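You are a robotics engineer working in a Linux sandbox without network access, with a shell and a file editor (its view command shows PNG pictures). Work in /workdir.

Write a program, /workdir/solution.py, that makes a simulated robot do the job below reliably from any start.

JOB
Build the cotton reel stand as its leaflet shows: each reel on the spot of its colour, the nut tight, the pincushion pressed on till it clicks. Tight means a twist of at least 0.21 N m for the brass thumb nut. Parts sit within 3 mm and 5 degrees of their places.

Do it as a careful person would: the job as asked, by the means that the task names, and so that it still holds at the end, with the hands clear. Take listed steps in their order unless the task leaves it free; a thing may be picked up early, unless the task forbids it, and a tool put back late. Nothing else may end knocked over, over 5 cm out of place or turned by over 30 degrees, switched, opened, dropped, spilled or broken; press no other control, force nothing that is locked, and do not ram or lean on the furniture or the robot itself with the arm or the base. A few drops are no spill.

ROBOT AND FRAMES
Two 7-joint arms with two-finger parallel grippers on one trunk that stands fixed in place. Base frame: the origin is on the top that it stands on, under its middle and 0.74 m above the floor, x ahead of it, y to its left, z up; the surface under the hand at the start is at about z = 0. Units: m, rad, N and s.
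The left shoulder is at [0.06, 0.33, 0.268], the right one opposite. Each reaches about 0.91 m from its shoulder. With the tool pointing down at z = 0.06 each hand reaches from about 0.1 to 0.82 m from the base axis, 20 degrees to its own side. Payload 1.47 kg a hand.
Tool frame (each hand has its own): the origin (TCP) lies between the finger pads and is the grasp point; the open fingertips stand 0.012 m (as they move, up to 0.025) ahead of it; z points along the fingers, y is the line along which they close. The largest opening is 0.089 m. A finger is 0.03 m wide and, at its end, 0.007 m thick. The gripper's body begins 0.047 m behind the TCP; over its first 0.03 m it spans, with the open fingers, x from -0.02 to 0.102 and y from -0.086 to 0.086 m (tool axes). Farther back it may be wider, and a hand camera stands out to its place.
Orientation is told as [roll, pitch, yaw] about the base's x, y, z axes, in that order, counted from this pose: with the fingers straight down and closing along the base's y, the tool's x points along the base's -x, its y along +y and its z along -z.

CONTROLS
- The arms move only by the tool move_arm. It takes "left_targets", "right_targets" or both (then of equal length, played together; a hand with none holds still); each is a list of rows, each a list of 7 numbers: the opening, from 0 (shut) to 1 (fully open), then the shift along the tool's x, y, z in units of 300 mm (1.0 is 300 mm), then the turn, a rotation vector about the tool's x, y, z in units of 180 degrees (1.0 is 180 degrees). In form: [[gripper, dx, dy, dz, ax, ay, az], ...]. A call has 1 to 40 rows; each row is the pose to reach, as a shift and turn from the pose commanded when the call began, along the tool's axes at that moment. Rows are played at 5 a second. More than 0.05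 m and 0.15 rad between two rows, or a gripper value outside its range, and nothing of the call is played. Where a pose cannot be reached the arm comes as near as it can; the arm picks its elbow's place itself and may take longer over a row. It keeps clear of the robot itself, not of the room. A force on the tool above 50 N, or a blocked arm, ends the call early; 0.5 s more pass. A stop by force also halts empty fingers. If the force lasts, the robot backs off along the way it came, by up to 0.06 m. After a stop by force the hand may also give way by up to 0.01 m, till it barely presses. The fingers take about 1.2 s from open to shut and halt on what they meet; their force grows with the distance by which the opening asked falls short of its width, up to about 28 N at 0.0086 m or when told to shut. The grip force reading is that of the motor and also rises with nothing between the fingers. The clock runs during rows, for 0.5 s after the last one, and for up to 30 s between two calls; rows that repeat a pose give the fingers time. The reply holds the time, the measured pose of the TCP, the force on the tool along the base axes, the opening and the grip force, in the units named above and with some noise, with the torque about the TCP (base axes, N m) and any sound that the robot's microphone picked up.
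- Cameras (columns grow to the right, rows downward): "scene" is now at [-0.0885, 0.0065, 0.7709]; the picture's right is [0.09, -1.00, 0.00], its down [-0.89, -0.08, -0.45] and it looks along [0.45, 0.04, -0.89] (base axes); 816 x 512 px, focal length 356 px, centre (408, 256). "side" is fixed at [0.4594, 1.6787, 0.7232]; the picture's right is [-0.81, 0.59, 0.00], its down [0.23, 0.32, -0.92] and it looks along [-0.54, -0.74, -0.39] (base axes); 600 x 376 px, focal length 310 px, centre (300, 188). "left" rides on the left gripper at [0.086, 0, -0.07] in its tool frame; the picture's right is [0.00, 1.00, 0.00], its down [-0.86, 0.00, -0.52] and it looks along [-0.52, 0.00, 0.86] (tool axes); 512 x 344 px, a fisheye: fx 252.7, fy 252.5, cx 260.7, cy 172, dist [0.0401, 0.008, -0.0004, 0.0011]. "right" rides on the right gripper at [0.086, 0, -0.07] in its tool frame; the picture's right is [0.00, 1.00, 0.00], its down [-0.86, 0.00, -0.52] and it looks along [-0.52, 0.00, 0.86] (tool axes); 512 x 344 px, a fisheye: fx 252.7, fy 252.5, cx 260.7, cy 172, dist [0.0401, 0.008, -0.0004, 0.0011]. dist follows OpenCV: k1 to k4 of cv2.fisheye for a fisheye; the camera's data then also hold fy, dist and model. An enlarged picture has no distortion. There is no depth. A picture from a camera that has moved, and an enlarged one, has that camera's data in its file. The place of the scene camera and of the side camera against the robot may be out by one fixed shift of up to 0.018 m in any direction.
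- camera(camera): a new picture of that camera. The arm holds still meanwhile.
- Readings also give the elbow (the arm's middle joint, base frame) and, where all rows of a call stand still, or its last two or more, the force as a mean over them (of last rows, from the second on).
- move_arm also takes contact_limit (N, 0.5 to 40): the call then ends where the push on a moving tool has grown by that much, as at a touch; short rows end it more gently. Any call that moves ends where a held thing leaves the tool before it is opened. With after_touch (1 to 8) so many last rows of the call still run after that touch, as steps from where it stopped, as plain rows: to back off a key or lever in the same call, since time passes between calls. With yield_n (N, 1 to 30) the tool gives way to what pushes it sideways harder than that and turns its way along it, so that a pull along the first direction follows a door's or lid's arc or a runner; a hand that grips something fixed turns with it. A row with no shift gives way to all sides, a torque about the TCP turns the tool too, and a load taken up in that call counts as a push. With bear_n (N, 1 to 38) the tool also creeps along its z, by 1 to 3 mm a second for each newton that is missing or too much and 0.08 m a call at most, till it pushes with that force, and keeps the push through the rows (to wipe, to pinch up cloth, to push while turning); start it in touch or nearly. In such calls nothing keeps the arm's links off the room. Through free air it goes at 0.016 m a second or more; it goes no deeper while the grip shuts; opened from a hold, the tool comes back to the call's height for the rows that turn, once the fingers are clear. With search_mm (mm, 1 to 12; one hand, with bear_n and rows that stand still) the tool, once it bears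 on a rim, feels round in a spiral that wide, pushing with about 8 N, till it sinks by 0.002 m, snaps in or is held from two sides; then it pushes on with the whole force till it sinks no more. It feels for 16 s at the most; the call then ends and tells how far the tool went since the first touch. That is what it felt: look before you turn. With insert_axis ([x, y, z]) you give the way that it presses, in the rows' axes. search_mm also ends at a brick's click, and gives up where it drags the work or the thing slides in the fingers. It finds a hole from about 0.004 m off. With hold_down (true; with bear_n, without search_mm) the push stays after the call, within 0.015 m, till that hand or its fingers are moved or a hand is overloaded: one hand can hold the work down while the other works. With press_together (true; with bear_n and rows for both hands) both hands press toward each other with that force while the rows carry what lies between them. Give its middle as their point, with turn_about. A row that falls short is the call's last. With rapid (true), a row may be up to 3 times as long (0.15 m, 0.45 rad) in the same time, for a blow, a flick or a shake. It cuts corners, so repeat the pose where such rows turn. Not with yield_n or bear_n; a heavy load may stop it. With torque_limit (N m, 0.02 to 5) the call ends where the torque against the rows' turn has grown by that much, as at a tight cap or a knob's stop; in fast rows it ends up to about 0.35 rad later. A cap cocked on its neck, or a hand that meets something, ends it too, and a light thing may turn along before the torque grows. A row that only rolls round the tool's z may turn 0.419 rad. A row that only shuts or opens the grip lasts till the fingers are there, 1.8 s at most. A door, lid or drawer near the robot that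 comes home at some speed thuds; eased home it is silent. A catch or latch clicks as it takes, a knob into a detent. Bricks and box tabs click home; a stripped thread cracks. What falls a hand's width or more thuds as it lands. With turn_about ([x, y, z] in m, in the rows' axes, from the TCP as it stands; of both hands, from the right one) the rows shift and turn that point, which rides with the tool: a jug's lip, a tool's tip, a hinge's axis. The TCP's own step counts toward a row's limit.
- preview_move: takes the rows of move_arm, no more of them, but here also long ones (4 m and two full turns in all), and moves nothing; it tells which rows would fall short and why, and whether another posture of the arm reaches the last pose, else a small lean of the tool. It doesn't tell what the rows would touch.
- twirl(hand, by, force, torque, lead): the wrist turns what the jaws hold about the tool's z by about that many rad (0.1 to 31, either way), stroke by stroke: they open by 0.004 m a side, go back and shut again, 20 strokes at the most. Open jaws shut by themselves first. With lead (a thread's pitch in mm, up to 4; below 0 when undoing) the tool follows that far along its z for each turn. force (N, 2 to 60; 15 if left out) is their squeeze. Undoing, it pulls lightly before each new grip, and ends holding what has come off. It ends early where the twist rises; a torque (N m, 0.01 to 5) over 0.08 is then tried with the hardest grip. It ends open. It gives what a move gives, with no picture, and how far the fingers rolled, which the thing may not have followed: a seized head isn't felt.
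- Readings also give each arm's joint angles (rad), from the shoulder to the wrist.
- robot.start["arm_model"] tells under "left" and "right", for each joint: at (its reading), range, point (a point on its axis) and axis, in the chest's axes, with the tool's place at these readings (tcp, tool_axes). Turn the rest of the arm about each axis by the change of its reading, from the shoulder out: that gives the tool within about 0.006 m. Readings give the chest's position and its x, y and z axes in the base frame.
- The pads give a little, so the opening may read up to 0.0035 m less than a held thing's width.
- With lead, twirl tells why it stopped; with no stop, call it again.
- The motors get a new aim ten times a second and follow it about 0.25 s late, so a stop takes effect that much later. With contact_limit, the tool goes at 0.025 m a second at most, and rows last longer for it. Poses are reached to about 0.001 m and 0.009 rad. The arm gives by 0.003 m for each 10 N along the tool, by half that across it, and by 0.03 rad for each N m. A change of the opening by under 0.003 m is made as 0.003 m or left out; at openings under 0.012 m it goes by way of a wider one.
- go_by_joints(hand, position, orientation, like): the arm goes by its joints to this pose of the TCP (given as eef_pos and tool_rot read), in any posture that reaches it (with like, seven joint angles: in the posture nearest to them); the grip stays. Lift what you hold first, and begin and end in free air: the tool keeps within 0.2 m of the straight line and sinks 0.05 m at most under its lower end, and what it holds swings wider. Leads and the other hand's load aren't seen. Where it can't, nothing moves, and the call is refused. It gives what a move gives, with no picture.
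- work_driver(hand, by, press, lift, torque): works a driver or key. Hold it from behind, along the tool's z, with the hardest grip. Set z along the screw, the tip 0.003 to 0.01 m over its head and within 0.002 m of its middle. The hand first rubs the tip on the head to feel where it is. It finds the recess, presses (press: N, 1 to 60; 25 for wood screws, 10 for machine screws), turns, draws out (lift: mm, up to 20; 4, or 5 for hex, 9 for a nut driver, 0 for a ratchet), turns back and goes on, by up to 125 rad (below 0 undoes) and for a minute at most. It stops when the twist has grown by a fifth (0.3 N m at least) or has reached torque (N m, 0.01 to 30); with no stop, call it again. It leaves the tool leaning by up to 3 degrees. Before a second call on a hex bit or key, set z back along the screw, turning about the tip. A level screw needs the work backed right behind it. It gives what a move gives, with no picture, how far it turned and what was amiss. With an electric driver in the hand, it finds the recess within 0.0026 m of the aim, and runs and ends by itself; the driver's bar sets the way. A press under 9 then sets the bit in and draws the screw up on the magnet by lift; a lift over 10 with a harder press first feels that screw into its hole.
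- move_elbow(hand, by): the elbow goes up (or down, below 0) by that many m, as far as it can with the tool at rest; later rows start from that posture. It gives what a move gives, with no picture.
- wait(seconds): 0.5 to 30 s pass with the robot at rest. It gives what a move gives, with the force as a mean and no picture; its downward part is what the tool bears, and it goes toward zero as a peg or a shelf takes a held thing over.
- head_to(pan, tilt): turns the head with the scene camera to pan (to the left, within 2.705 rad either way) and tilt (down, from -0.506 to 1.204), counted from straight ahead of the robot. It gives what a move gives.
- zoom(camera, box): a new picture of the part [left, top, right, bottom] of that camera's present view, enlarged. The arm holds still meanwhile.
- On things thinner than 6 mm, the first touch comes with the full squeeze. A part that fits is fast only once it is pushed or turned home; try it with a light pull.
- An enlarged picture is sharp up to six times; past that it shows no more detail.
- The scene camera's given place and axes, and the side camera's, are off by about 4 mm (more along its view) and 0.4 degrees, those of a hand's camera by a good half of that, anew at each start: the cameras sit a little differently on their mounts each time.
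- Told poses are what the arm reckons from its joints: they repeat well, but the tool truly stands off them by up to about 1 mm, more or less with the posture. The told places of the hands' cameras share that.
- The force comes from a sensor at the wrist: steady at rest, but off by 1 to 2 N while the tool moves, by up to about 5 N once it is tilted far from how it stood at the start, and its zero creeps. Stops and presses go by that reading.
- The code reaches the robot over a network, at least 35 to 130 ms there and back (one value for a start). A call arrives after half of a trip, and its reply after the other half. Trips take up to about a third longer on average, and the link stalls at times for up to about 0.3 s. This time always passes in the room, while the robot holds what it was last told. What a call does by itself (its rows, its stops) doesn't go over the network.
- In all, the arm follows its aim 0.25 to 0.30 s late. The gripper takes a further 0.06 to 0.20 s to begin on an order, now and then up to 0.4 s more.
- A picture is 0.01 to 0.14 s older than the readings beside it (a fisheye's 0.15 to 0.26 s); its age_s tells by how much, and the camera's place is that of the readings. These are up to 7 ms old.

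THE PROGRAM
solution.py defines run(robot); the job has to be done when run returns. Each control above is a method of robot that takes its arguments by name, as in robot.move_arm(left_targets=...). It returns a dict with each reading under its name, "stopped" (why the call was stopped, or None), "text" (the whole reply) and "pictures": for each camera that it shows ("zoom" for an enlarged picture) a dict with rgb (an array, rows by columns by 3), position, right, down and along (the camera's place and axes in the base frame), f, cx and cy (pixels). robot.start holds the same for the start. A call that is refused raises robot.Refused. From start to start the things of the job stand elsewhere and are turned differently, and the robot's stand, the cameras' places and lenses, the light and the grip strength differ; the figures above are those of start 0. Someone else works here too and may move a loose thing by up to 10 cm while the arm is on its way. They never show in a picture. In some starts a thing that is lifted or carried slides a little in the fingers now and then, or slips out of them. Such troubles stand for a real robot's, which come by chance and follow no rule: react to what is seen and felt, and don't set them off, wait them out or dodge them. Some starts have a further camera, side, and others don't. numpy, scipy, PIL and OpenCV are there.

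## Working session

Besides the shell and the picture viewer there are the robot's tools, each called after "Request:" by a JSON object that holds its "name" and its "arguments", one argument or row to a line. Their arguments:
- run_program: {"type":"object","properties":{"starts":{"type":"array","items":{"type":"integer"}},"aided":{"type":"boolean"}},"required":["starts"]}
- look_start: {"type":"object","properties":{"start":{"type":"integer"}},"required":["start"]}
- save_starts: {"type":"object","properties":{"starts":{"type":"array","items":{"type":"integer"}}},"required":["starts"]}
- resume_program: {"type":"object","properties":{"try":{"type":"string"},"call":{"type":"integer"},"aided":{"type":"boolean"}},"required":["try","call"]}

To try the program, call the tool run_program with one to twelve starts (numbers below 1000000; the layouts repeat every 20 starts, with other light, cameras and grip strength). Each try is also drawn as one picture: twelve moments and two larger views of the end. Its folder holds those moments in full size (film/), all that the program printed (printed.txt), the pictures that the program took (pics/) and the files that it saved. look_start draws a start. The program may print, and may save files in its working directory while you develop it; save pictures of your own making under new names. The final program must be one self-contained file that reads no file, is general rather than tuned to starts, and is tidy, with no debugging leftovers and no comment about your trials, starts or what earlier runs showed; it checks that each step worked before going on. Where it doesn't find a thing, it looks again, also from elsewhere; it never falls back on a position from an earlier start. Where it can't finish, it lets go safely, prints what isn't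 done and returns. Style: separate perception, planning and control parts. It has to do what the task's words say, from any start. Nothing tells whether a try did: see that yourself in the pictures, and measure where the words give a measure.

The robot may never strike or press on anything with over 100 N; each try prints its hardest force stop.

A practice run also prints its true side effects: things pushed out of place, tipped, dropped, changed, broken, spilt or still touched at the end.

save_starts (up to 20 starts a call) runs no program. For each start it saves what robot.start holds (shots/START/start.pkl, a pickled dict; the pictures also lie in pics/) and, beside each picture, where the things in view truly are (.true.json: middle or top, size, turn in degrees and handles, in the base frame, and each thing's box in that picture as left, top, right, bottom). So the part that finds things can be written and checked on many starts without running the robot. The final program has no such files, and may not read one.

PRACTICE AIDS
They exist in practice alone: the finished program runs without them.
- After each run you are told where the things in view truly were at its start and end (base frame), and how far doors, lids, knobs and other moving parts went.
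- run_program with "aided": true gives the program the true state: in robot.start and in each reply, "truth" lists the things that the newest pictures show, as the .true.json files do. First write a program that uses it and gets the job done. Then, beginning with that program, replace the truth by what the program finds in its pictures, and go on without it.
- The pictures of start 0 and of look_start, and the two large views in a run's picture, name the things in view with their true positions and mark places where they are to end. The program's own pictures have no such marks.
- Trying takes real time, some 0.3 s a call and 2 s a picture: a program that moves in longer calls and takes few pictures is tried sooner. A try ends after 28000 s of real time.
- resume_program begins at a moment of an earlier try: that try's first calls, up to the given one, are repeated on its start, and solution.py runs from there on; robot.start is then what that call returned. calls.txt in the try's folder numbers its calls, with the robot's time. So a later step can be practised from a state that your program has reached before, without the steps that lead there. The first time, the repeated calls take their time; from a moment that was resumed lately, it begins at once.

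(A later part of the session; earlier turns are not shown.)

```bash
cd /workdir; cat src/00_head.py
```

```text
"""Builds the cotton reel stand in the order of its leaflet.

The column goes on the rod, the six large reels on their spots, then the upper tier, the three
small reels, the thumb nut and the pincushion. The file has five parts: the kit's description,
perception, planning, control, and the job that ties them together. Units are m, rad and N.
"""
import copy
import itertools
import re
from dataclasses import dataclass, replace
from functools import lru_cache, partial
from typing import NamedTuple

import cv2
import numpy as np
from scipy.ndimage import maximum_filter1d
from scipy.optimize import least_squares
from scipy.spatial.distance import cdist
from scipy.spatial.transform import Rotation

# ======================================================================================
# The kit and the hand
# ======================================================================================

UP = np.array([0.0, 0.0, 1.0])


def turn(vector):
    """The rotation matrix of a rotation vector."""
    return cv2.Rodrigues(np.asarray(vector, float))[0]


def rotation_vector(matrix):
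    return Rotation.from_matrix(matrix).as_rotvec()


def wrap(angle):
    return (angle + np.pi) % (2 * np.pi) - np.pi


def heading(angle):
    """The level unit vector at this angle from the base's x."""
    return np.array([np.cos(angle), np.sin(angle), 0.0])


RING = np.array([heading(a) for a in np.arange(48) * np.pi / 24])
FLATS = 0.001                                   # a part on its side lies this much lower


def ball(centre, radius):
    """Six points that span a ball."""
    return centre + radius * np.vstack([np.eye(3), -np.eye(3)])


class Solid(NamedTuple):
    """A cone frustum, or a flat disc, parallel to the axis of its part."""
    material: str
    r0: float
    z0: float
    r1: float
    z1: float
    x: float = 0.0
    y: float = 0.0

    def placed(self, frame):
        """The solid of an upright part that stands at this frame."""
        x, y, rise = frame.point([self.x, self.y, 0.0])
        return self._replace(z0=self.z0 + rise, z1=self.z1 + rise, x=x, y=y)


@dataclass(frozen=True, eq=False)
class Shape:
    """A part, with its origin in the middle of its foot and z along its bore."""
    name: str
    solids: tuple
    radius: float
    height: float
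    grip_width: float = 0.0
    grip_height: float = 0.0                    # where the finger pads take it
    reversible: bool = True                     # both ends are alike
    pins: tuple = ()                            # (colour, x, y, z) of each spot with its pin
    leans: tuple = (np.pi / 2,)                 # how it may come to rest after a fall


@dataclass(frozen=True)
class Frame:
    """A place with its axes, which are the columns of a matrix."""
    origin: np.ndarray
    axes: np.ndarray

    def point(self, local):
        return self.origin + np.asarray(local) @ self.axes.T

    def carry(self, inner):
        """A frame or body that is given in this frame, as it lies outside of it."""
        return replace(inner, origin=self.point(inner.origin), axes=self.axes @ inner.axes)

    def inverse(self):
        return Frame(-self.origin @ self.axes, self.axes.T)

    def shifted(self, shift):
        return replace(self, origin=self.origin + shift)

    def at_height(self, z):
        return self.shifted(UP * (z - self.origin[2]))

    def turned(self, rotation, pivot):
        return replace(self, origin=pivot + rotation @ (self.origin - pivot),
                       axes=rotation @ self.axes)

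    def towards(self, other, share):
        """The frame at this share of the straight way to another."""
        return Frame(self.origin + share * (other.origin - self.origin),
                     self.axes @ turn(share * rotation_vector(self.axes.T @ other.axes)))

    def gap_to(self, other):
        """The distance and the angle between two frames."""
        return (np.linalg.norm(other.origin - self.origin),
                np.linalg.norm(rotation_vector(self.axes.T @ other.axes)))

    def is_near(self, other, distance=0.008, angle=0.12):
        return bool(np.all(np.less(self.gap_to(other), (distance, angle))))

    @property
    def yaw(self):
        return np.arctan2(-self.axes[0, 1], self.axes[1, 1])


@dataclass(frozen=True)
class Body(Frame):
    """A part at a place."""
    shape: Shape

    @property
    def middle(self):
        return self.point(UP * self.shape.height / 2)

    @property
    def upright(self):
        return self.axes[2, 2] > 0.95

    @property
    def bottom(self):
        """The z of its lowest point."""
        rise, spread = self.axes[2, 2], np.hypot(*self.axes[:2, 2])
        return self.origin[2] + min(0.0, *(z * rise - (r - FLATS) * spread
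                                           for s in self.shape.solids
                                           for r, z in ((s.r0, s.z0), (s.r1, s.z1))))

    def resting_on(self, level):
        return self.shifted(UP * (level - self.bottom))

    def facing(self, eye):
        """The same body; of two like ends, the one towards the eye is its top."""
        if self.shape.reversible and (eye - self.middle) @ self.axes[:, 2] < 0:
            return self.turned(turn(self.axes[:, 0] * np.pi), self.middle)
        return self

    def rim_points(self):
        """Points round its foot, its middle and its top."""
        return self.point(np.vstack([RING[::3] * self.shape.radius + UP * z
                                     for z in np.linspace(0, self.shape.height, 3)]))

    def posts(self):
        """Upright cylinders (x, y, radius, top) that hold it."""
        shape = self.shape
        if not self.upright:
            top = self.rim_points()[:, 2].max()
            return [(*self.point(UP * z)[:2], shape.radius, top)
                    for z in np.linspace(0, shape.height, 5)]
        solids = [s for s in shape.solids if s.z1 > s.z0] if shape.pins else [
            Solid("", shape.radius, 0.0, shape.radius, shape.height)]
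        return [(*self.point([s.x, s.y, 0.0])[:2], max(s.r0, s.r1), self.origin[2] + s.z1)
                for s in solids]

    def pin(self, colour):
        """The foot of the pin on the spot of this colour."""
        return next(self.point([x, y, z]) for name, x, y, z in self.shape.pins if name == colour)


def post_distances(posts, points, radii=0.0):
    """For each post, how near the nearest of the spheres is."""
    beside = np.hypot(points[:, :1] - posts[:, 0], points[:, 1:2] - posts[:, 1]) - posts[:, 2]
    above = points[:, 2:] - posts[:, 3]
    outside = np.where((beside > 0) & (above > 0), np.hypot(beside, above),
                       np.maximum(beside, above))
    return (outside - np.reshape(radii, (-1, 1))).min(0)


def _disc(material, radius, z, x=0.0, y=0.0):
    return Solid(material, radius, z, radius, z, x, y)


def _turned(material, *profile):
    return tuple(Solid(material, *a, *b) for a, b in zip(profile, profile[1:]))


def _reel(name, colour, radius, height, label):
    flange, thread = 0.0033, radius - 0.0014
    solids = (_turned("wood", (radius, 0.0008), (radius, flange))
              + _turned(colour, (thread, flange), (thread, height - flange))
              + _turned("wood", (radius, height - flange), (radius, height - 0.0008))
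              + (_disc(colour, label, height), _disc("wood", 0.0049, height),
                 _disc("bore", 0.0036, height)))
    return Shape(name, solids, radius, height, 2 * radius, 0.55 * height)


def _spots(colours, first, ring, radius, z, tip):
    """Coloured spots in a ring, each with a pin: their solids and their places."""
    angles = first + 2 * np.pi * np.arange(len(colours)) / len(colours)
    pins = tuple((c, ring * np.cos(a), ring * np.sin(a), z) for c, a in zip(colours, angles))
    solids = tuple(_disc(c, radius, z, x, y) for c, x, y, _ in pins)
    return solids + tuple(Solid("steel", 0.003, z, 0.003, tip, x, y) for _, x, y, _ in pins), pins


LARGE_COLOURS = ("red", "orange", "yellow", "green", "blue", "purple")
SMALL_COLOURS = ("white", "black", "pink")
BASE_TOP, BASE_PIN_TIP, ROD_TIP = 0.026, 0.060, 0.179
TIER_TOP, TIER_PIN_TIP = 0.008, 0.030
THREAD_PITCH_MM, THREAD_START = 1.25, 0.1575   # the nut slides freely down to its thread
CUSHION_SOCKET = 0.010

_base_spots, _base_pins = _spots(LARGE_COLOURS, 0.0, 0.064, 0.0192, BASE_TOP, BASE_PIN_TIP)
_tier_spots, _tier_pins = _spots(SMALL_COLOURS, np.pi / 6, 0.0372, 0.0155, TIER_TOP, TIER_PIN_TIP)

BASE = Shape("base", _turned("wood", (0.088, 0.003), (0.088, 0.021), (0.084, BASE_TOP))
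             + _base_spots + _turned("steel", (0.004, BASE_TOP), (0.004, ROD_TIP)),
             0.088, BASE_TOP, reversible=False, pins=_base_pins, leans=())
COLUMN = Shape("column", _turned("wood", (0.013, 0.001), (0.013, 0.079))
               + (_disc("bore", 0.0043, 0.08),), 0.013, 0.08, 0.026, 0.071)
TIER = Shape("upper tier", _turned("wood", (0.054, 0.0008), (0.054, 0.0072)) + _tier_spots
             + _turned("wood", (0.0115, TIER_TOP), (0.0115, 0.044))
             + (_disc("bore", 0.0043, 0.044),), 0.054, 0.044, 0.023, 0.037, False, _tier_pins, ())
NUT = Shape("thumb nut", _turned("brass", (0.009, 0.0), (0.009, 0.004))
            + _turned("brass", (0.0146, 0.004), (0.0146, 0.014))
            + (_disc("thread", 0.0043, 0.0), _disc("thread", 0.0043, 0.014)),
            0.015, 0.014, 0.030, 0.014, False, leans=(np.pi / 2, np.pi))
CUSHION = Shape("pincushion", _turned("wood", (0.0204, 0.0), (0.0204, 0.0117))
                + _turned("velvet", (0.0208, 0.0117), (0.0238, 0.0184), (0.0226, 0.0288),
                          (0.0122, 0.0372)), 0.024, 0.038, 0.048, 0.016, False, leans=(1.85, np.pi))
LARGE_REELS = {c: _reel(f"{c} reel", c, 0.016, 0.045, 0.0129) for c in LARGE_COLOURS}
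SMALL_REELS = {c: _reel(f"small {c} reel", c, 0.013, 0.032, 0.010) for c in SMALL_COLOURS}
LOOSE_PARTS = (COLUMN, *LARGE_REELS.values(), TIER, *SMALL_REELS.values(), NUT, CUSHION)
ON_THE_ROD = {COLUMN: BASE_TOP, TIER: BASE_TOP + COLUMN.height,
              NUT: BASE_TOP + COLUMN.height + TIER.height, CUSHION: ROD_TIP - CUSHION_SOCKET}
SPOT_COLOUR = {shape: colour for colour, shape in (LARGE_REELS | SMALL_REELS).items()}
HOST = {shape: BASE if step <= LOOSE_PARTS.index(TIER) else TIER
        for step, shape in enumerate(LOOSE_PARTS)}


def seat_on(host, shape):
    """A part at its place on the base or the tier."""
    if shape in ON_THE_ROD:
        return Body(host.at_height(ON_THE_ROD[shape]).origin, host.axes, shape)
    return Body(host.pin(SPOT_COLOUR[shape]), host.axes, shape)


LEAFLET_WIDTH, LEAFLET_HEIGHT, LEAFLET_LEAN = 0.425, 0.265, 0.155


def leaflet_distances(foot, points):
    """How far points are from a leaflet and the room behind it, by the middle of its foot."""
    x, y, z = np.moveaxis(points - foot, -1, 0)
    before = (z * LEAFLET_LEAN - x * LEAFLET_HEIGHT) / np.hypot(LEAFLET_LEAN, LEAFLET_HEIGHT)
    return np.max([before, abs(y) - LEAFLET_WIDTH / 2, z - LEAFLET_HEIGHT], axis=0)


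TOOL_DOWN = np.diag([-1.0, 1.0, -1.0])
FULL_OPENING = 0.0888
FINGER_TIP = 0.0235                             # ahead of the TCP
PAD = np.array([0.0, 0.0, 0.012])               # the point of the pads that is put on a part
HAND_CAMERA = Frame(np.array([0.0857, 0.0, -0.070]),
                    turn([0.0, -0.5437, 0.0]) @ turn(UP * np.pi / 2))


def finger_boxes(opening):
    """Fingers and their links as (low corner, high corner) in the tool's frame."""
    half = opening / 2
    one = (((-0.015, half, 0.005), (0.015, half + 0.007, FINGER_TIP)),
           ((-0.008, half, 0.005), (0.008, half + 0.015, 0.015)),
           ((-0.016, half, -0.016), (0.016, half + 0.015, 0.005)),
           ((-0.015, half - 0.002, -0.047), (0.015, half + 0.022, -0.016)),
           ((-0.007, half + 0.015, -0.075), (0.007, min(half + 0.051, 0.087), -0.032)))
    other = tuple(((x0, -y1, z0), (x1, -y0, z1)) for (x0, y0, z0), (x1, y1, z1) in one)
    return one + other


HAND_BOXES = (((-0.025, -0.052, -0.085), (0.025, 0.052, -0.047)),       # housing
              ((-0.032, -0.050, -0.120), (0.032, 0.050, -0.085)),
              ((-0.038, -0.046, -0.150), (0.038, 0.046, -0.120)),
              ((-0.057, -0.017, -0.126), (-0.030, 0.017, -0.080)),      # block on its back
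              ((0.035, -0.006, -0.130), (0.080, 0.006, -0.090)),        # camera stalk
              ((0.074, -0.018, -0.102), (0.110, 0.018, -0.064)))        # camera
```

```bash
cd /workdir; cat src/20_planning.py
```

```text
# ======================================================================================
# Planning
# ======================================================================================

ROW_SHIFT, ROW_TURN = 0.042, 0.14               # the most that one row moves the tool
TOUCH_MARGIN = 0.0025                           # kept from things beside a grasp
SWING_MARGIN = 0.02                             # kept from things while travelling
FIXTURE_MARGIN = 4 * TOUCH_MARGIN               # kept from the walls and the robot itself
SWING_FLOOR = 0.095                             # long ways stay above all loose parts
PULLS, TUCKED_REACH = (0.0, 0.08, 0.16), 0.3    # how far a swing may draw the wrist in
FINGER_CLEARANCE = 0.008                        # on each side of a part that is to be taken
RELEASE_CLEARANCE = 0.004
PAD_REACH = 0.009                               # how far off their middle the pads may grip
LEAST_BITE = 0.008                              # how far the fingertips pass a part's top
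LOOK_RISE = 0.09                                # above a grasp, the hand looks at the part
HOVER_GAP = 0.018                               # between a held part and the tip of its pin
SET_GAP = 0.001                                 # a part is let go this high above its seat
ELBOW_RANGE = (0.75, 3.08)                      # neither stretched out nor folded up
FOREARM_RANGE = (-1.35, 1.35)                   # beyond it, the wrist may flip over
LEAST_BEND = 0.15                               # of the wrist, for the same reason
SWIVEL_RANGE = (-0.7, 0.7)                      # beyond it, the arm puts its elbow elsewhere
MOST_SWIVEL = 0.45                              # before the elbow is brought back
WRIST = np.array([0.0, 0.0, -0.247])            # in the tool's frame
YAWS = np.arange(24) * np.pi / 12


# ---- The arm's kinematics ------------------------------------------------------------

class Posture(NamedTuple):
    joints: np.ndarray
    tool: Frame
    points: np.ndarray                          # a point on each joint's axis
    axes: np.ndarray

    def links(self):
        """Spheres (x, y, z, radius) that hold the arm from above its shoulder to the hand."""
        (_, shoulder, upper, elbow, _, wrist, flange), axes = self.points, self.axes
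        forearm = wrist + axes[4] * ((elbow - wrist) @ axes[4])
        spheres = [(shoulder + 0.65 * (upper - shoulder), 0.06), (upper, 0.05),
                   (elbow + 0.055 * axes[3], 0.06), (elbow - 0.055 * axes[3], 0.06),
                   (wrist + 0.04 * axes[5], 0.05), (wrist - 0.04 * axes[5], 0.05), (flange, 0.04)]
        spheres += [(forearm + t * (wrist - forearm), 0.055) for t in (0.3, 0.45, 0.6, 0.8)]
        spheres += [(forearm + 0.27 * (wrist - forearm) + side * axes[3], 0.05)
                    for side in (-0.065, 0.065)]
        spheres += [(self.tool.point([0, 0, z]), 0.044) for z in (-0.19, -0.225, -0.26)]
        return np.array([[*centre, radius] for centre, radius in spheres])

    def outline(self):
        """Spheres that hold the whole arm with its shoulder and its hand."""
        shoulder, across = self.points[1], self.axes[1]
        spheres = [(shoulder + t * across + rise * (self.points[2] - shoulder), 0.065)
                   for t in (-0.07, 0.0, 0.07) for rise in (0.0, 0.35)]
        spheres += [(self.tool.point(local), radius) for local, radius in (
            ((0, 0, -0.11), 0.065), ((0.09, 0, -0.085), 0.04),
            ((0, 0.045, -0.045), 0.05), ((0, -0.045, -0.045), 0.05), ((0, 0, -0.01), 0.05))]
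        return np.vstack([self.links(), [[*centre, radius] for centre, radius in spheres]])


class Chain:
    """The joints of one arm."""

    def __init__(self, model, chest):
        self.rest = np.array(model["at"])
        self.low, self.high = np.transpose(model["range"]) + [[0.05], [-0.05]]
        self.low[2], self.high[2] = SWIVEL_RANGE
        self.low[3], self.high[3] = ELBOW_RANGE
        self.low[4], self.high[4] = FOREARM_RANGE
        self.low[5] = LEAST_BEND
        self.points = np.add(model["point"], chest)
        self.axes = model["axis"] / np.linalg.norm(model["axis"], axis=1, keepdims=True)
        self.tool = Frame(np.add(model["tcp"], chest), np.transpose(model["tool_axes"]))
        self.shoulder = self.points[1]

    def posture(self, joints):
        rotation, shift = np.eye(3), np.zeros(3)
        points, axes = np.empty((7, 3)), np.empty((7, 3))
        for k, angle in enumerate(joints - self.rest):
            points[k], axes[k] = rotation @ self.points[k] + shift, rotation @ self.axes[k]
            rotation = rotation @ turn(self.axes[k] * angle)
            shift = points[k] - rotation @ self.points[k]
        return Posture(joints, Frame(shift, rotation).carry(self.tool), points, axes)

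    def follow(self, posture, pose, swivel=None):
        """The posture that the least joint motion gives for a pose nearby, or None.

        This is how the arm itself follows rows. A swivel fixes the third joint.
        """
        before = posture.joints
        for _ in range(3):
            tool = posture.tool
            jacobian = np.vstack([np.cross(posture.axes, tool.origin - posture.points).T,
                                  posture.axes.T, np.eye(7)[2] * (swivel is not None)])
            error = np.concatenate([pose.origin - tool.origin,
                                    rotation_vector(pose.axes @ tool.axes.T),
                                    [(swivel or 0.0) - posture.joints[2]]])
            step = np.linalg.solve(jacobian.T @ jacobian + 1e-6 * np.eye(7), jacobian.T @ error)
            posture = self.posture(posture.joints + step)
        joints = posture.joints
        within = np.all((joints >= np.minimum(self.low, before - 0.01))
                        & (joints <= np.maximum(self.high, before + 0.01)))
        smooth = abs(joints - before).max() < 0.6
        reached = np.linalg.norm(posture.tool.origin - pose.origin) < 0.001
        return posture if within and smooth and reached else None

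    def bearing(self, point):
        return np.arctan2(*(point - self.shoulder)[1::-1])

    def reach(self, point):
        return np.linalg.norm((point - self.shoulder)[..., :2], axis=-1)


# ---- Obstacles -----------------------------------------------------------------------

def surface_points(boxes, spacing):
    points = []
    for low, high in boxes:
        lines = [np.linspace(a, b, 1 + int(np.ceil((b - a) / spacing))) for a, b in zip(low, high)]
        grid = np.stack(np.meshgrid(*lines), -1).reshape(-1, 3)
        on_face = np.isclose(grid[:, :2], low[:2]) | np.isclose(grid[:, :2], high[:2])
        points.append(grid[on_face.any(1) | np.isclose(grid[:, 2], high[2])])
    return np.vstack(points)


@lru_cache(maxsize=None)
def hand_points(opening, spacing):
    return surface_points(HAND_BOXES + finger_boxes(opening), spacing)


@dataclass(frozen=True)
class Obstacles:
    """What one arm has to keep clear of."""
    things: np.ndarray                          # posts round the parts
    clutter: np.ndarray                         # posts round whatever else lies on the table
    leaflets: list
    walls: tuple
    robot_posts: np.ndarray
    other_arm: np.ndarray                       # spheres
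    refused: tuple = ()                         # tests for poses that have proved no good

    @classmethod
    def of(cls, world, chain, other_arm, without=None, refused=()):
        things = [post for shape, body in world.parts.items() if shape is not without
                  for post in body.posts()]
        robot_posts = [(0, 0, 0.055, 0.06), (0, 0, 0.04, 0.9)] + [
            (*shoulder[:2], *size) for shoulder in (chain.shoulder, other_arm.points[1])
            for size in ((0.062, 0.03), (0.052, 0.32))]
        return cls(np.reshape(things, (-1, 4)), world.clutter, world.leaflets, world.walls,
                   np.array(robot_posts), other_arm.outline(), tuple(refused))

    def with_body(self, body):
        return replace(self, things=np.vstack([self.things, body.posts()]))

    def on_table(self, points, radii=0.0, horizon=0.03):
        """The distance to each thing on the table that is within the horizon."""
        far = horizon + np.max(radii)
        low, high = points.min(0) - far, points.max(0) + far
        result = [[horizon], [(leaflet_distances(foot, points) - radii).min() - 0.01
                              for foot in self.leaflets]]
        for posts in (self.things, self.clutter):
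            near = posts[np.all((posts[:, :2] + posts[:, 2:3] > low[:2])
                                & (posts[:, :2] - posts[:, 2:3] < high[:2]), axis=1)
                         & (posts[:, 3] > low[2])]
            if len(near):
                lower = points[:, 2] <= max(near[:, 3].max() + far, points[:, 2].min())
                distances = post_distances(near, points[lower],
                                           np.broadcast_to(radii, lower.shape)[lower])
                result.append(distances if posts is self.things else [distances.min()])
        return np.concatenate(result)

    def hide(self, body, tool):
        """Whether other parts hide much of a body from the camera of a hand."""
        rays = np.linspace(body.rim_points()[::3], tool.carry(HAND_CAMERA).origin, 30, axis=1)
        return np.mean([post_distances(self.things, ray).min() < 0 for ray in rays]) > 0.4

    def to_fixtures(self, points, radii=0.0):
        """The distance to the walls and the robot, less what is uncertain about each."""
        ahead, right = self.walls
        to_walls = np.minimum(ahead - points[:, 0], points[:, 1] - right) - 0.017
        to_arm = (cdist(points, self.other_arm[:, :3]) - self.other_arm[:, 3]).min(1) - 0.02
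        return min((np.minimum(to_walls, to_arm) - radii).min(),
                   post_distances(self.robot_posts, points, radii).min() + 0.005)


# ---- Ways from pose to pose ----------------------------------------------------------

def line(start, goal, step=ROW_SHIFT):
    """The poses on the straight way to the goal, without the start."""
    distance, angle = start.gap_to(goal)
    count = max(1, int(np.ceil(max(distance / step, angle / ROW_TURN))))
    return [start.towards(goal, share) for share in np.arange(1, count + 1) / count]


def climb(poses, z, is_free):
    """The z at each pose of a hand that sets out at some z, rises where it must and never sinks."""
    heights = []
    for pose in poses:
        while not is_free(pose.at_height(z)):
            z += 0.01
        heights.append(z)
    return heights


def tool_pose(pad_point, yaw, tilt=0.0, pad=PAD):
    """The tool with its pads at a point. A tilt above 0 lowers the camera's side."""
    axes = turn(UP * yaw) @ TOOL_DOWN @ turn([0.0, -tilt, 0.0])
    return Frame(pad_point - axes @ pad, axes)


class Target(NamedTuple):
    """A pose for the tool, to be reached straight down from this far above it."""
    pose: Frame
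    cost: float = 0.0
    rise: float = 0.0


class Way(NamedTuple):
    """Travel to a pose above the target; from there the hand can go straight down to it."""
    steps: list
    above: Frame
    target: Frame
    posture: Posture                            # above the target
    cost: float
    opening: float                              # that there is room for


class Planner:
    """Finds ways for one arm, with its fingers at some opening and perhaps a part in them."""

    def __init__(self, chain, obstacles, opening, held=None):
        self.chain, self.obstacles, self.opening = chain, obstacles, opening
        self.fine, self.coarse = (hand_points(round(opening, 3), s) for s in (0.007, 0.016))
        self.load = held.rim_points() if held else np.empty((0, 3))

    def crowding(self, pose, margin=TOUCH_MARGIN):
        """How tight a pose is for the hand: 0 in the open, infinite where it would touch."""
        points = pose.point(self.coarse)
        if points[:, 2].min() < 0.0005 or self.obstacles.to_fixtures(points) < 4 * margin:
            return np.inf
        distances = self.obstacles.on_table(pose.point(self.fine))
        if distances.min() < margin:
            return np.inf
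        return float((np.clip(1 - distances / 0.025, 0, 1) ** 3).sum())

    def trace(self, posture, poses, swivel=np.inf):
        """The steps along the poses and the last posture, or None if the arm can't or mustn't.

        A step is a pose, or a posture that brings back an elbow which has drifted aside by
        more than the swivel.
        """
        least, steps = min(FIXTURE_MARGIN, self.room_left(posture) - 0.002), []
        for pose in poses:
            posture = self.chain.follow(posture, pose)
            if posture is None or self.room_left(posture) < least:
                return None
            steps.append(pose)
            level = self.level_elbow(posture) if abs(posture.joints[2]) > swivel else None
            if level:
                posture = level
                steps.append(level)
        return steps, posture

    def room_left(self, posture):
        spheres = posture.links()
        centres, radii = spheres[:, :3], spheres[:, 3]
        return min(self.obstacles.to_fixtures(centres, radii),
                   self.obstacles.to_fixtures(posture.tool.point(self.coarse)),
                   self.obstacles.on_table(centres, radii).min(), (centres[:, 2] - radii).min())

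    def level_elbow(self, posture):
        """The posture for the same pose with the arm in one upright plane, or None."""
        points = posture.tool.point(np.vstack([self.coarse, self.load]))
        if min(points[:, 2].min(), self.obstacles.on_table(points).min()) < 0.029:
            return None
        for swivel in np.linspace(posture.joints[2], 0.0, 9)[1:]:
            posture = self.chain.follow(posture, posture.tool, swivel)
            if posture is None or self.room_left(posture) < FIXTURE_MARGIN:
                return None
        return posture

    def yaw_change(self, posture, goal):
        """The turn about the vertical, to the goal's yaw, that keeps the wrist within range."""
        start, end = (self.chain.bearing(pose.point(WRIST)) for pose in (posture.tool, goal))
        changes = wrap(goal.yaw - posture.tool.yaw) + np.array([0, 2, -2]) * np.pi
        rolls = posture.joints[6] + np.sign(posture.axes[6, 2]) * (changes - end + start)
        best = abs(rolls).argmin()
        return changes[best], rolls[best]

    def swing(self, start, goal, yaw_change, pull=0.0):
        """Closely spaced poses that take the wrist round the shoulder; every third is a row.

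        Halfway, the wrist is drawn in by the pull.
        """
        chain = self.chain
        ends = np.array([(chain.bearing(p), chain.reach(p), p[2])
                         for p in (start.point(WRIST), goal.point(WRIST))])
        lean = rotation_vector((turn(UP * yaw_change) @ start.axes).T @ goal.axes)

        def pose_at(t):
            bearing, reach, z = ends[0] + t * (ends[1] - ends[0])
            reach = max(reach - 4 * t * (1 - t) * pull, min(*ends[:, 1], TUCKED_REACH))
            wrist = chain.shoulder * [1, 1, 0] + reach * heading(bearing) + UP * z
            axes = turn(UP * t * yaw_change) @ start.axes @ turn(t * lean)
            return Frame(wrist - axes @ WRIST, axes)

        tenths = [pose_at(t).gap_to(pose_at(t + 0.1)) for t in (0.0, 0.45, 0.9)]
        rows = int(10 * np.max(np.divide(tenths, (ROW_SHIFT, ROW_TURN)))) + 1
        return [pose_at(t) for t in np.linspace(0, 1, 3 * rows + 1)]

    def headroom_test(self, travel):
        """A test of whether a pose is high enough to be passed on a way of this length."""
        margin = min(SWING_MARGIN, TOUCH_MARGIN + 0.3 * travel)
        floor = SWING_FLOOR if travel > 0.05 else 0.0
        cloud = np.vstack([self.coarse, self.load])

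        def is_free(pose):
            points = pose.point(cloud)
            return points[:, 2].min() > floor and self.obstacles.on_table(points).min() > margin

        return is_free

    def level_crossings(self, start, goal, yaw_change, is_free):
        """Yields ways up, across and down again that clear the table's things, the lowest first."""
        lowest = min(start.origin[2], goal.origin[2])
        for height in np.arange(lowest, max(lowest, 0.42) + 0.01, 0.025):
            first, last = (p.at_height(max(p.origin[2], height)) for p in (start, goal))
            if not (is_free(first) and is_free(last)):
                continue
            across = self.swing(first, last, yaw_change)
            if all(map(is_free, across)):
                before = line(start, first) + [first] if height > start.origin[2] else []
                after = [last] + line(last, goal) if height > goal.origin[2] else []
                yield before + across[3::3] + after

    def low_crossing(self, start, goal, yaw_change, is_free, pull=0.0):
        """A way that rises only where it has to."""
        across = self.swing(start, goal, yaw_change, pull)
        heights = np.minimum(climb(across, start.origin[2], is_free),
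                             climb(across[::-1], goal.origin[2], is_free)[::-1])
        tops = list(map(Frame.at_height, across, maximum_filter1d(heights, 11)))[::3]
        corners = [start, *tops, tops[-1], goal]
        return [pose for a, b in zip(corners, corners[1:]) for pose in line(a, b)]

    def exposure(self, poses):
        """Grows with a way's length, its height and its nearness to a leaflet."""
        points = np.array([pose.origin for pose in poses])
        nearness = sum(np.clip(0.12 - leaflet_distances(foot, points * [1, 1, 0]), 0, None)
                       for foot in self.obstacles.leaflets)
        return np.sum(points[:, 2] - 0.08 + nearness)

    def routes(self, posture, start, goal):
        """Yields the traces of ways to the goal.

        A part is first carried where a slip does least harm. The last way keeps the elbow close
        to its plane.
        """
        yaw_change, _ = self.yaw_change(posture, goal)
        travel = np.linalg.norm((goal.origin - start.origin)[:2]) + 0.1 * abs(yaw_change)
        trip = (start, goal, yaw_change, self.headroom_test(travel))
        low = [self.low_crossing(*trip, pull) for pull in PULLS if len(self.load)]
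        level = itertools.islice(self.level_crossings(*trip), 2)
        for poses in itertools.chain(sorted(low, key=self.exposure), level):
            yield self.trace(posture, poses, MOST_SWIVEL)
        yield self.trace(posture, self.low_crossing(*trip), MOST_SWIVEL / 3)

    def ways(self, posture, start, targets, most=40):
        """Yields ways to the targets, from the best on."""
        ranked = []
        for pose, cost, rise in targets:
            yaw_change, roll = self.yaw_change(posture, pose)
            cost += 0.03 * abs(yaw_change) + 0.5 * max(0.0, abs(roll) - 2.5)
            if self.within_reach(pose) and not any(test(pose) for test in self.obstacles.refused):
                ranked.append((cost + self.crowding(pose), len(ranked), pose, rise))
        for cost, _, pose, rise in sorted(ranked)[:most]:
            above = pose.shifted(UP * rise)
            routes = self.routes(posture, start, above) if cost < np.inf else ()
            for steps, arrived in filter(None, routes):
                if self.trace(arrived, line(above, pose)):
                    yield Way(steps, above, pose, arrived, cost, self.opening)
                    break

    def within_reach(self, pose):
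        """A quick test by the distance of the wrist from the shoulder."""
        to_wrist = pose.point(WRIST) - self.chain.shoulder
        along = to_wrist @ pose.axes[:, 2]
        beside = np.sqrt(max(to_wrist @ to_wrist - along ** 2, 0.0)) - 0.076
        return 0.125 < np.hypot(along, beside) < 0.635


# ---- Where to put the hand -----------------------------------------------------------

def grasp_pose(body, point, yaw, tilt, offset=None):
    """The tool with its pads at a point of a resting part, or as near as the fingertips allow.

    The offset is the part's x between the pads; without one, it is near their lower edge.
    """
    pad = PAD + [offset or np.clip(0.016 * np.sin(tilt), -0.008, 0.008), 0.0, 0.0]
    tips = 0.015 * abs(np.sin(tilt)) - pad[0] * np.sin(tilt) + (FINGER_TIP - pad[2]) * np.cos(tilt)
    return tool_pose(point + UP * max(body.bottom + tips + 0.003 - point[2], 0.0), yaw, tilt, pad)


def grasps(body):
    """Groups of like tool poses that take a resting part, from the best group on.

    Leaning and offset grasps reach parts close to other things. A part that lies on its side is
    best taken near one end and at a slant, so that a quarter turn of the hand stands it up. Where
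    its sides are hemmed in, it is taken by its ends, or askew.
    """
    shape, axis = body.shape, body.axes[:, 2]
    tilts = (0.0, -0.3, 0.3, -0.6, 0.58, -0.9)
    styles = [(tilt, None) for tilt in tilts] + [(0.0, -PAD_REACH)]
    styles += [(tilt, PAD_REACH if tilt <= 0 else -PAD_REACH) for tilt in tilts]
    if abs(axis[2]) > 0.95:
        point, top = body.point(UP * shape.grip_height), body.middle + UP * shape.height / 2
        groups = [[grasp_pose(body, point, yaw, *style) for yaw in YAWS] for style in styles]
        return [g for g in groups if g[0].inverse().point(top)[2] < FINGER_TIP - LEAST_BITE]
    yaw, to_end = np.arctan2(axis[1], axis[0]), axis * max(shape.height / 2 - 0.008, 0.0)
    by_sides = [[grasp_pose(body, body.middle - end * np.sign(tilt) * to_end,
                            yaw + np.pi * (end < 0), tilt) for end in (1, -1)]
                for tilt in (0.6, -1.05, 0.35, 0.0, -0.3, -0.6)]
    skews = [(0.5, 1.5), (1 / 6, 5 / 6, 7 / 6, 11 / 6), (1 / 3, 2 / 3, 4 / 3, 5 / 3)]
    return by_sides + [[grasp_pose(body, body.middle, yaw + skew * np.pi, *style) for skew in some]
                       for style in styles for some in skews]


def is_square(held):
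    """Whether the fingers are on the round sides of a part that is given in the tool's frame."""
    return abs(held.axes[1, 2]) < 0.2


def gripped_width(held):
    """How far apart the fingers stand on a part that is given in the tool's frame."""
    shape, skew = held.shape, abs(held.axes[1, 2])
    if is_square(held):
        return shape.grip_width
    return shape.height * skew + shape.grip_width * np.sqrt(max(1 - skew ** 2, 0.0))


def open_width(held, clearance):
    return min(gripped_width(held) + 2 * clearance, FULL_OPENING)


def in_hand(tool, body):
    """The body in the tool's frame; of two like ends, the one nearer the hand is its top."""
    held = tool.inverse().carry(body)
    return held.facing(held.middle - UP)


def setting(held, foot, yaw, lean=0.0):
    """The tool's pose, at this yaw, that has the held part on a point, upright or leaning."""
    axis = TOOL_DOWN @ held.axes[:, 2]
    hinge = np.cross(axis, UP) + [0.0, 1e-9, 0.0]
    excess = np.arctan2(np.linalg.norm(hinge), axis[2]) - lean
    axes = turn(UP * yaw) @ turn(hinge / np.linalg.norm(hinge) * excess) @ TOOL_DOWN
    return Frame(foot - axes @ held.origin, axes)


def seating(held, seat, yaw):
    """The tool's pose that puts the held part on its seat; the tier decides the yaw itself."""
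    pose = setting(held, seat.origin, yaw)
    if held.shape.pins:
        pose = pose.turned(turn(UP * (seat.yaw - pose.carry(held).yaw)), seat.origin)
    return pose


def entry_height(shape):
    """The z at which a part's foot meets the tip of its pin."""
    if shape in ON_THE_ROD:
        return ROD_TIP
    return BASE_PIN_TIP if HOST[shape] is BASE else ON_THE_ROD[TIER] + TIER_PIN_TIP


def landing_height(shape):
    """The z down to which a part's foot slides on its pin."""
    if shape in ON_THE_ROD:
        return THREAD_START if shape is NUT else ON_THE_ROD[shape]
    return BASE_TOP if HOST[shape] is BASE else ON_THE_ROD[TIER] + TIER_TOP


def seatings(held, seat):
    """Targets at which the held part is let go on its pin.

    The column, whose rod meets the palm, and a reel held at a slant slide the last of the way.
    """
    shape, floor = held.shape, landing_height(held.shape)
    slide = 0.03 if shape is COLUMN else 0.012 if shape in SPOT_COLOUR else 0.002
    gaps = np.arange(SET_GAP, slide, 0.005)
    return [Target(seating(held, seat.at_height(floor + gap), yaw), 60 * gap,
                   entry_height(shape) + HOVER_GAP - floor - gap)
            for yaw in YAWS[:1 if shape.pins else None] for gap in gaps if is_square(held)]


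def free_spots(shape, world, obstacles, chains):
    """The best places at which to put a part down, with their costs: open, in both arms' reach."""
    spots = np.array([(x, y, 0.0) for x in np.arange(0.14, 0.6, 0.02)
                      for y in np.arange(-0.3, 0.31, 0.02)])
    reaches = np.array([chain.reach(spots) for chain in chains])
    strain = np.clip(np.maximum(0.25 - reaches, reaches - 0.52), 0, None).sum(0)
    room = np.array([min(obstacles.on_table(spot[None], horizon=0.12).min(),
                         obstacles.to_fixtures(spot[None]),
                         post_distances(world.clutter, spot[None]).min(initial=1.0) - 0.1)
                     for spot in spots]) - max(shape.radius, shape.height / 2)
    costs = np.where(room > 0.02, 1 + 20 * strain - 10 * np.minimum(room, 0.07), np.inf)
    best = []
    for k in np.argsort(costs):
        if len(best) < 6 and all(np.linalg.norm(spots[k] - spot) > 0.035 for spot, _ in best):
            best.append((spots[k], costs[k]))
    return best


def set_downs(held, spots, lean=0.0):
    """Targets at which the held part is let go on a free spot.

    Where it is laid on its side, the fingertips may stand out below it by a little.
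    """
    if not (lean or is_square(held)):
        return []
    targets = []
    for (spot, cost), yaw in itertools.product(spots, YAWS[::2]):
        pose = setting(held, spot, yaw, lean)
        body = pose.carry(held)
        tips = pose.point([[x, 0.0, FINGER_TIP] for x in (-0.015, 0.015)])[:, 2].min()
        lowest = min(body.bottom, max(tips, body.bottom - 0.012)) if lean else body.bottom
        shift = (spot - body.middle) * [1, 1, 0] + UP * (SET_GAP - lowest)
        targets.append(Target(pose.shifted(shift), cost, LOOK_RISE))
    return targets


def way_to_fetch(chain, obstacles, posture, body, group, clearance, destinations):
    """The way to the best of some grasps from which the arm can go on to destinations(held)."""
    held = group and in_hand(group[0], body)
    if not (held and destinations(held)):
        return None
    at_grasp = obstacles.with_body(body) if body.upright else obstacles
    fetcher = Planner(chain, at_grasp, open_width(held, clearance))
    ways = fetcher.ways(posture, posture.tool, [Target(pose, 0.0, LOOK_RISE) for pose in group])
    for way in itertools.islice(ways, 12 if body.shape.pins else 2):
        held = in_hand(way.target, body)
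        carrier = Planner(chain, obstacles, open_width(held, RELEASE_CLEARANCE), held)
        for onward in carrier.ways(way.posture, way.above, destinations(held), most=12):
            farthest = max(chain.reach(w.target.origin) for w in (way, onward))
            return way._replace(cost=way.cost + onward.cost + 2 * farthest)
    return None


def viewpoints(point, yaws, height, behind, cost=0.0):
    """Targets from which the camera sees a point that is this far ahead of the fingers."""
    return [Target(tool_pose(point * [1, 1, 0] + UP * height - behind * heading(yaw), yaw), cost)
            for yaw in yaws]


def inspection_viewpoints(seat, third):
    """Targets that see a part on the stand at a slant, from one of three sides."""
    yaws, top = YAWS[8 * third:8 * third + 8:2], seat.origin[2] + seat.shape.height
    return (viewpoints(seat.origin, yaws, top + 0.05, 0.11)
            + viewpoints(seat.origin, yaws, 0.26, 0.05, 1.0))


def calibration_viewpoints(chain, base, quarter):
    """Targets that see the base from one of four sides, from two heights in turn."""
    yaws = chain.bearing(base.origin) + (quarter + 0.5) * np.pi / 2 + np.array([0.0, -0.3, 0.3])
    return (viewpoints(base.origin, yaws, 0.13, 0.11) * (quarter % 2)
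            + viewpoints(base.origin, yaws, 0.23, 0.0, 1.0)
            + viewpoints(base.origin, yaws, 0.23, 0.08, 1.0))


def search_points(world, near):
    """Points all over the table, from those closest to any of the given places on."""
    points = [np.array([x, y, 0.0]) for x in (0.1, 0.32, 0.54)
              for y in np.arange(0.5, world.walls[1], -0.2)]
    return sorted(points, key=lambda point: cdist([point], near).min())


def rest_poses(chain, outward, height):
    """High targets near the shoulder, turned out by about this angle."""
    side = np.sign(chain.shoulder[1])
    return [Target(tool_pose(chain.shoulder * [1, 1, 0] + 0.27 * heading(side * (outward - less))
                             + UP * height, yaw), less)
            for less in (0.0, 0.2, 0.4, 0.6) for yaw in YAWS[::2]]
```

```bash
cd /workdir; cat src/30_control.py
```

```text
# ======================================================================================
# Control
# ======================================================================================

MOST_ROWS = 40
SETTLE_ROWS = 2                                 # a picture is up to 0.26 s old
SCENE_ZOOM = 2.5


class Mishap(Exception):
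    """A step went wrong in a way that a new attempt may mend."""


class Link:
    """The robot, with its latest readings."""

    def __init__(self, robot):
        self.robot = robot
        self.readings = dict(robot.start)
        self.heard_click = False

    def call(self, control, **arguments):
        try:
            reply = getattr(self.robot, control)(**arguments)
        except self.robot.Refused as refusal:
            raise Mishap(f"{control} was refused: {refusal}") from refusal
        if control != "preview_move":
            self.readings.update(reply)
            self.heard_click |= bool(re.search(r"heard:.*(snap|click)", reply["text"]))
        return reply

    def picture(self, camera, box=None):
        if box is None:
            return self.call("camera", camera=camera)["pictures"][camera]
        return self.call("zoom", camera=camera, box=[int(v) for v in box])["pictures"]["zoom"]


class Head:
    """The scene camera."""

    def __init__(self, link):
        self.link = link
        self.gains = white_balance(link.robot.start["pictures"]["scene"]["rgb"])
        self.shift = np.zeros(3)                # how far its told place is out

    def aim(self, pan):
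        self.link.call("head_to", pan=pan, tilt=1.1)

    def look(self):
        return self.view_of(self.link.picture("scene"))

    def look_closely(self, points):
        """The whole picture, made sharper round the points by four enlarged pictures."""
        whole = self.link.picture("scene")
        camera = self.view_of(whole).camera
        size = np.array(camera.size)
        pixels = np.clip(camera.project(points), 0, size)
        low, high = pixels.min(0), pixels.max(0)
        tile = np.minimum(size * ((high - low) / size).max() * 0.51, size)
        mosaic = dict(whole, **{key: whole[key] * SCENE_ZOOM for key in ("f", "cx", "cy")})
        canvas = cv2.resize(whole["rgb"], None, fx=SCENE_ZOOM, fy=SCENE_ZOOM)
        for corner in itertools.product(*zip(low, high - tile)):
            corner = np.clip(corner, 0, size - tile)
            part = self.link.picture("scene", [*corner, *(corner + tile)])
            scale = mosaic["f"] / part["f"]
            warp = [[scale, 0, mosaic["cx"] - 0.5 - scale * (part["cx"] - 0.5)],
                    [0, scale, mosaic["cy"] - 0.5 - scale * (part["cy"] - 0.5)]]
            cv2.warpAffine(part["rgb"], np.array(warp), canvas.shape[1::-1], canvas,
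                           borderMode=cv2.BORDER_TRANSPARENT)
        return dict(mosaic, rgb=canvas)

    def view_of(self, picture):
        return View(dict(picture, position=np.add(picture["position"], self.shift)), self.gains)


class Arm:
    """One arm with its fingers and its camera."""

    def __init__(self, link, side):
        self.link, self.side = link, side
        start = link.robot.start
        self.chain = Chain(start["arm_model"][side], start["chest position"])
        self.lens = start["pictures"][side]
        self.gains = white_balance(self.lens["rgb"])
        self.mount_error = np.zeros(6)
        self.calibrated = False                 # only then does it aim well enough for a pin
        self.pose = self.measured_pose          # as commanded: rows count from here
        self.width = min(self.opening, FULL_OPENING)
        self.held = None                        # the part in the fingers, in the tool's frame
        self.refused = []                       # tests for targets that have proved no good
        self.trail = []                         # the way back to its rest, leg by leg

    def reading(self, name):
        return np.array(self.link.readings[f"{self.side}_{name}"])

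    @property
    def measured_pose(self):
        rotation = Rotation.from_euler("xyz", self.reading("tool_rot")).as_matrix()
        return Frame(self.reading("eef_pos"), rotation @ TOOL_DOWN)

    @property
    def opening(self):
        return float(self.reading("opening"))

    @property
    def posture(self):
        return self.chain.posture(self.reading("joint angles"))

    def _rows(self, poses):
        rows, previous = [], np.zeros(3)
        for pose in map(self.pose.inverse().carry, poses):
            spin = rotation_vector(pose.axes)
            if np.linalg.norm(spin - previous) > np.pi:         # more than half a turn
                spin = spin * (1 - 2 * np.pi / np.linalg.norm(spin))
            previous = spin
            rows.append([self.width / FULL_OPENING, *(pose.origin / 0.3), *(spin / np.pi)])
        return {f"{self.side}_targets": np.array(rows).tolist()}

    def can_follow(self, poses):
        """Asks the robot whether it would reach all of the poses."""
        stride = -(-len(poses) // MOST_ROWS)
        reply = self.link.call("preview_move", **self._rows(poses[::-stride][::-1]))
        return f"{self.side} hand would fall short" not in reply["text"]

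    def play(self, poses, **limits):
        """Plays one call's rows and keeps track of the commanded pose."""
        start, goal = self.pose, poses[-1]
        reply = self.link.call("move_arm", **self._rows(poses), **limits)
        self.pose, measured = goal, self.measured_pose
        if "row's line" in reply["text"]:
            way = goal.origin - start.origin
            self.pose = goal.shifted(way * ((measured.origin - goal.origin) @ way)
                                     / max(way @ way, 1e-12))
        distance, angle = self.pose.gap_to(measured)
        if "measured one" in reply["text"] or distance > 0.004 or angle > 0.025:
            self.pose = measured
        return reply

    def travel(self, poses):
        """Follows the poses through free air and comes to rest.

        A touch may shift the commanded pose, so its record is drawn towards the noisy readings.
        """
        poses = poses + poses[-1:] * SETTLE_ROWS
        for first in range(0, len(poses), MOST_ROWS):
            reply = self.play(poses[first:first + MOST_ROWS])
            if reply["stopped"]:
                raise Mishap(f"the {self.side} arm was stopped: {reply['stopped']}")
        self.pose = self.pose.towards(self.measured_pose, 0.5)
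        if self.measured_pose.gap_to(poses[-1])[0] > 0.01:
            raise Mishap(f"the {self.side} arm fell short")

    def follow(self, way):
        """Takes the steps of a way as far as the robot agrees; tells whether it got there."""
        for kind, leg in itertools.groupby(way.steps, type):
            leg = list(leg)
            descent = line(way.above, way.target) if leg[-1] is way.steps[-1] else []
            back = [self.posture] if kind is Posture else leg[::-1] + [self.pose]
            if not self.take(leg, descent):
                self.refused.append(way.target.is_near)
                return False
            self.trail.append(back)
        return True

    def take(self, leg, onward=()):
        """Goes along poses, or into a posture, if the robot agrees to that and the onward poses."""
        if isinstance(leg[-1], Posture):
            return self.take_posture(leg[-1])
        agreed = self.can_follow([*leg, *onward])
        if agreed:
            self.travel(leg)
        return agreed

    def rise(self, height):
        self.travel(line(self.pose, self.pose.shifted(UP * height)))

    def feel_towards(self, goal, force, step=0.012):
        """Goes straight and slowly to the goal, or till the push has grown by the force."""
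        return self.play(line(self.pose, goal, step)[:MOST_ROWS], contact_limit=force)

    def feel_round(self):
        """Bears down on a rim and feels round it till the held part sinks."""
        down = (-self.pose.axes[2]).tolist()
        reply = self.play([self.pose] * 3, bear_n=8, search_mm=3, insert_axis=down)
        self.pose = self.measured_pose
        return reply

    def set_width(self, width):
        """Opens the fingers to a width; 0 grips."""
        self.width = min(width, FULL_OPENING)
        self.play([self.pose])

    def holds(self, held):
        """Whether the fingers stand as far apart as a part in them is wide.

        A part that was taken askew may have turned square.
        """
        shape = held.shape
        least = shape.grip_width if is_square(held) else min(shape.grip_width, shape.height)
        return least - 0.006 < self.opening < gripped_width(held) + 0.003

    def let_go(self, clearance):
        self.set_width(open_width(self.held, clearance))
        self.held = None

    def take_posture(self, posture):
        """Moves the elbow while the tool stays where it is; tells whether the robot agreed."""
        orientation = Rotation.from_matrix(self.pose.axes @ TOOL_DOWN).as_euler("xyz")
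        try:
            self.link.call("go_by_joints", hand=self.side, position=self.pose.origin.tolist(),
                           orientation=orientation.tolist(), like=posture.joints.tolist())
        except Mishap:
            return False
        return True

    def screw_down(self, torque):
        """Turns a nut along its thread; returns the twist that it came to take.

        Fingers that slip short of the torque take hold anew, twice at the most.
        """
        slips = []
        for _ in range(10):
            stopped = self.link.call("twirl", hand=self.side, by=9.0, torque=torque,
                                     lead=THREAD_PITCH_MM)["stopped"] or ""
            self.pose, self.width = self.measured_pose, min(self.opening, FULL_OPENING)
            if "torque asked" in stopped:
                return torque
            slip = re.findall(r"slip, at about ([\d.]+) N m", stopped)
            slips += map(float, slip)
            if len(slips) > 2 or (stopped and not slip):
                break
        return max(slips, default=0.0)

    def look(self, points):
        """An enlarged picture of the hand's camera that holds the points, as far as it can."""
        local = self.measured_pose.carry(HAND_CAMERA).inverse().point(points)
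        local[:, 2] = np.maximum(local[:, 2], 0.01)
        lens, size = self.lens, np.array(self.lens["rgb"].shape[1::-1])
        matrix = np.array([[lens["f"], 0, lens["cx"]], [0, lens["fy"], lens["cy"]], [0, 0, 1]])
        pixels = cv2.fisheye.distortPoints((local[:, :2] / local[:, 2:])[None], matrix,
                                           np.array(lens["dist"], float))[0]
        low, high = np.clip([pixels.min(0), pixels.max(0)], 0, size)
        side = np.clip((high - low).max(), 90, size.min())
        corner = np.clip((low + high - side) / 2, 0, size - side)
        picture = self.link.picture(self.side, [*corner, *(corner + side)])
        return View(picture, self.gains, self.mount_error, self.opening)
```

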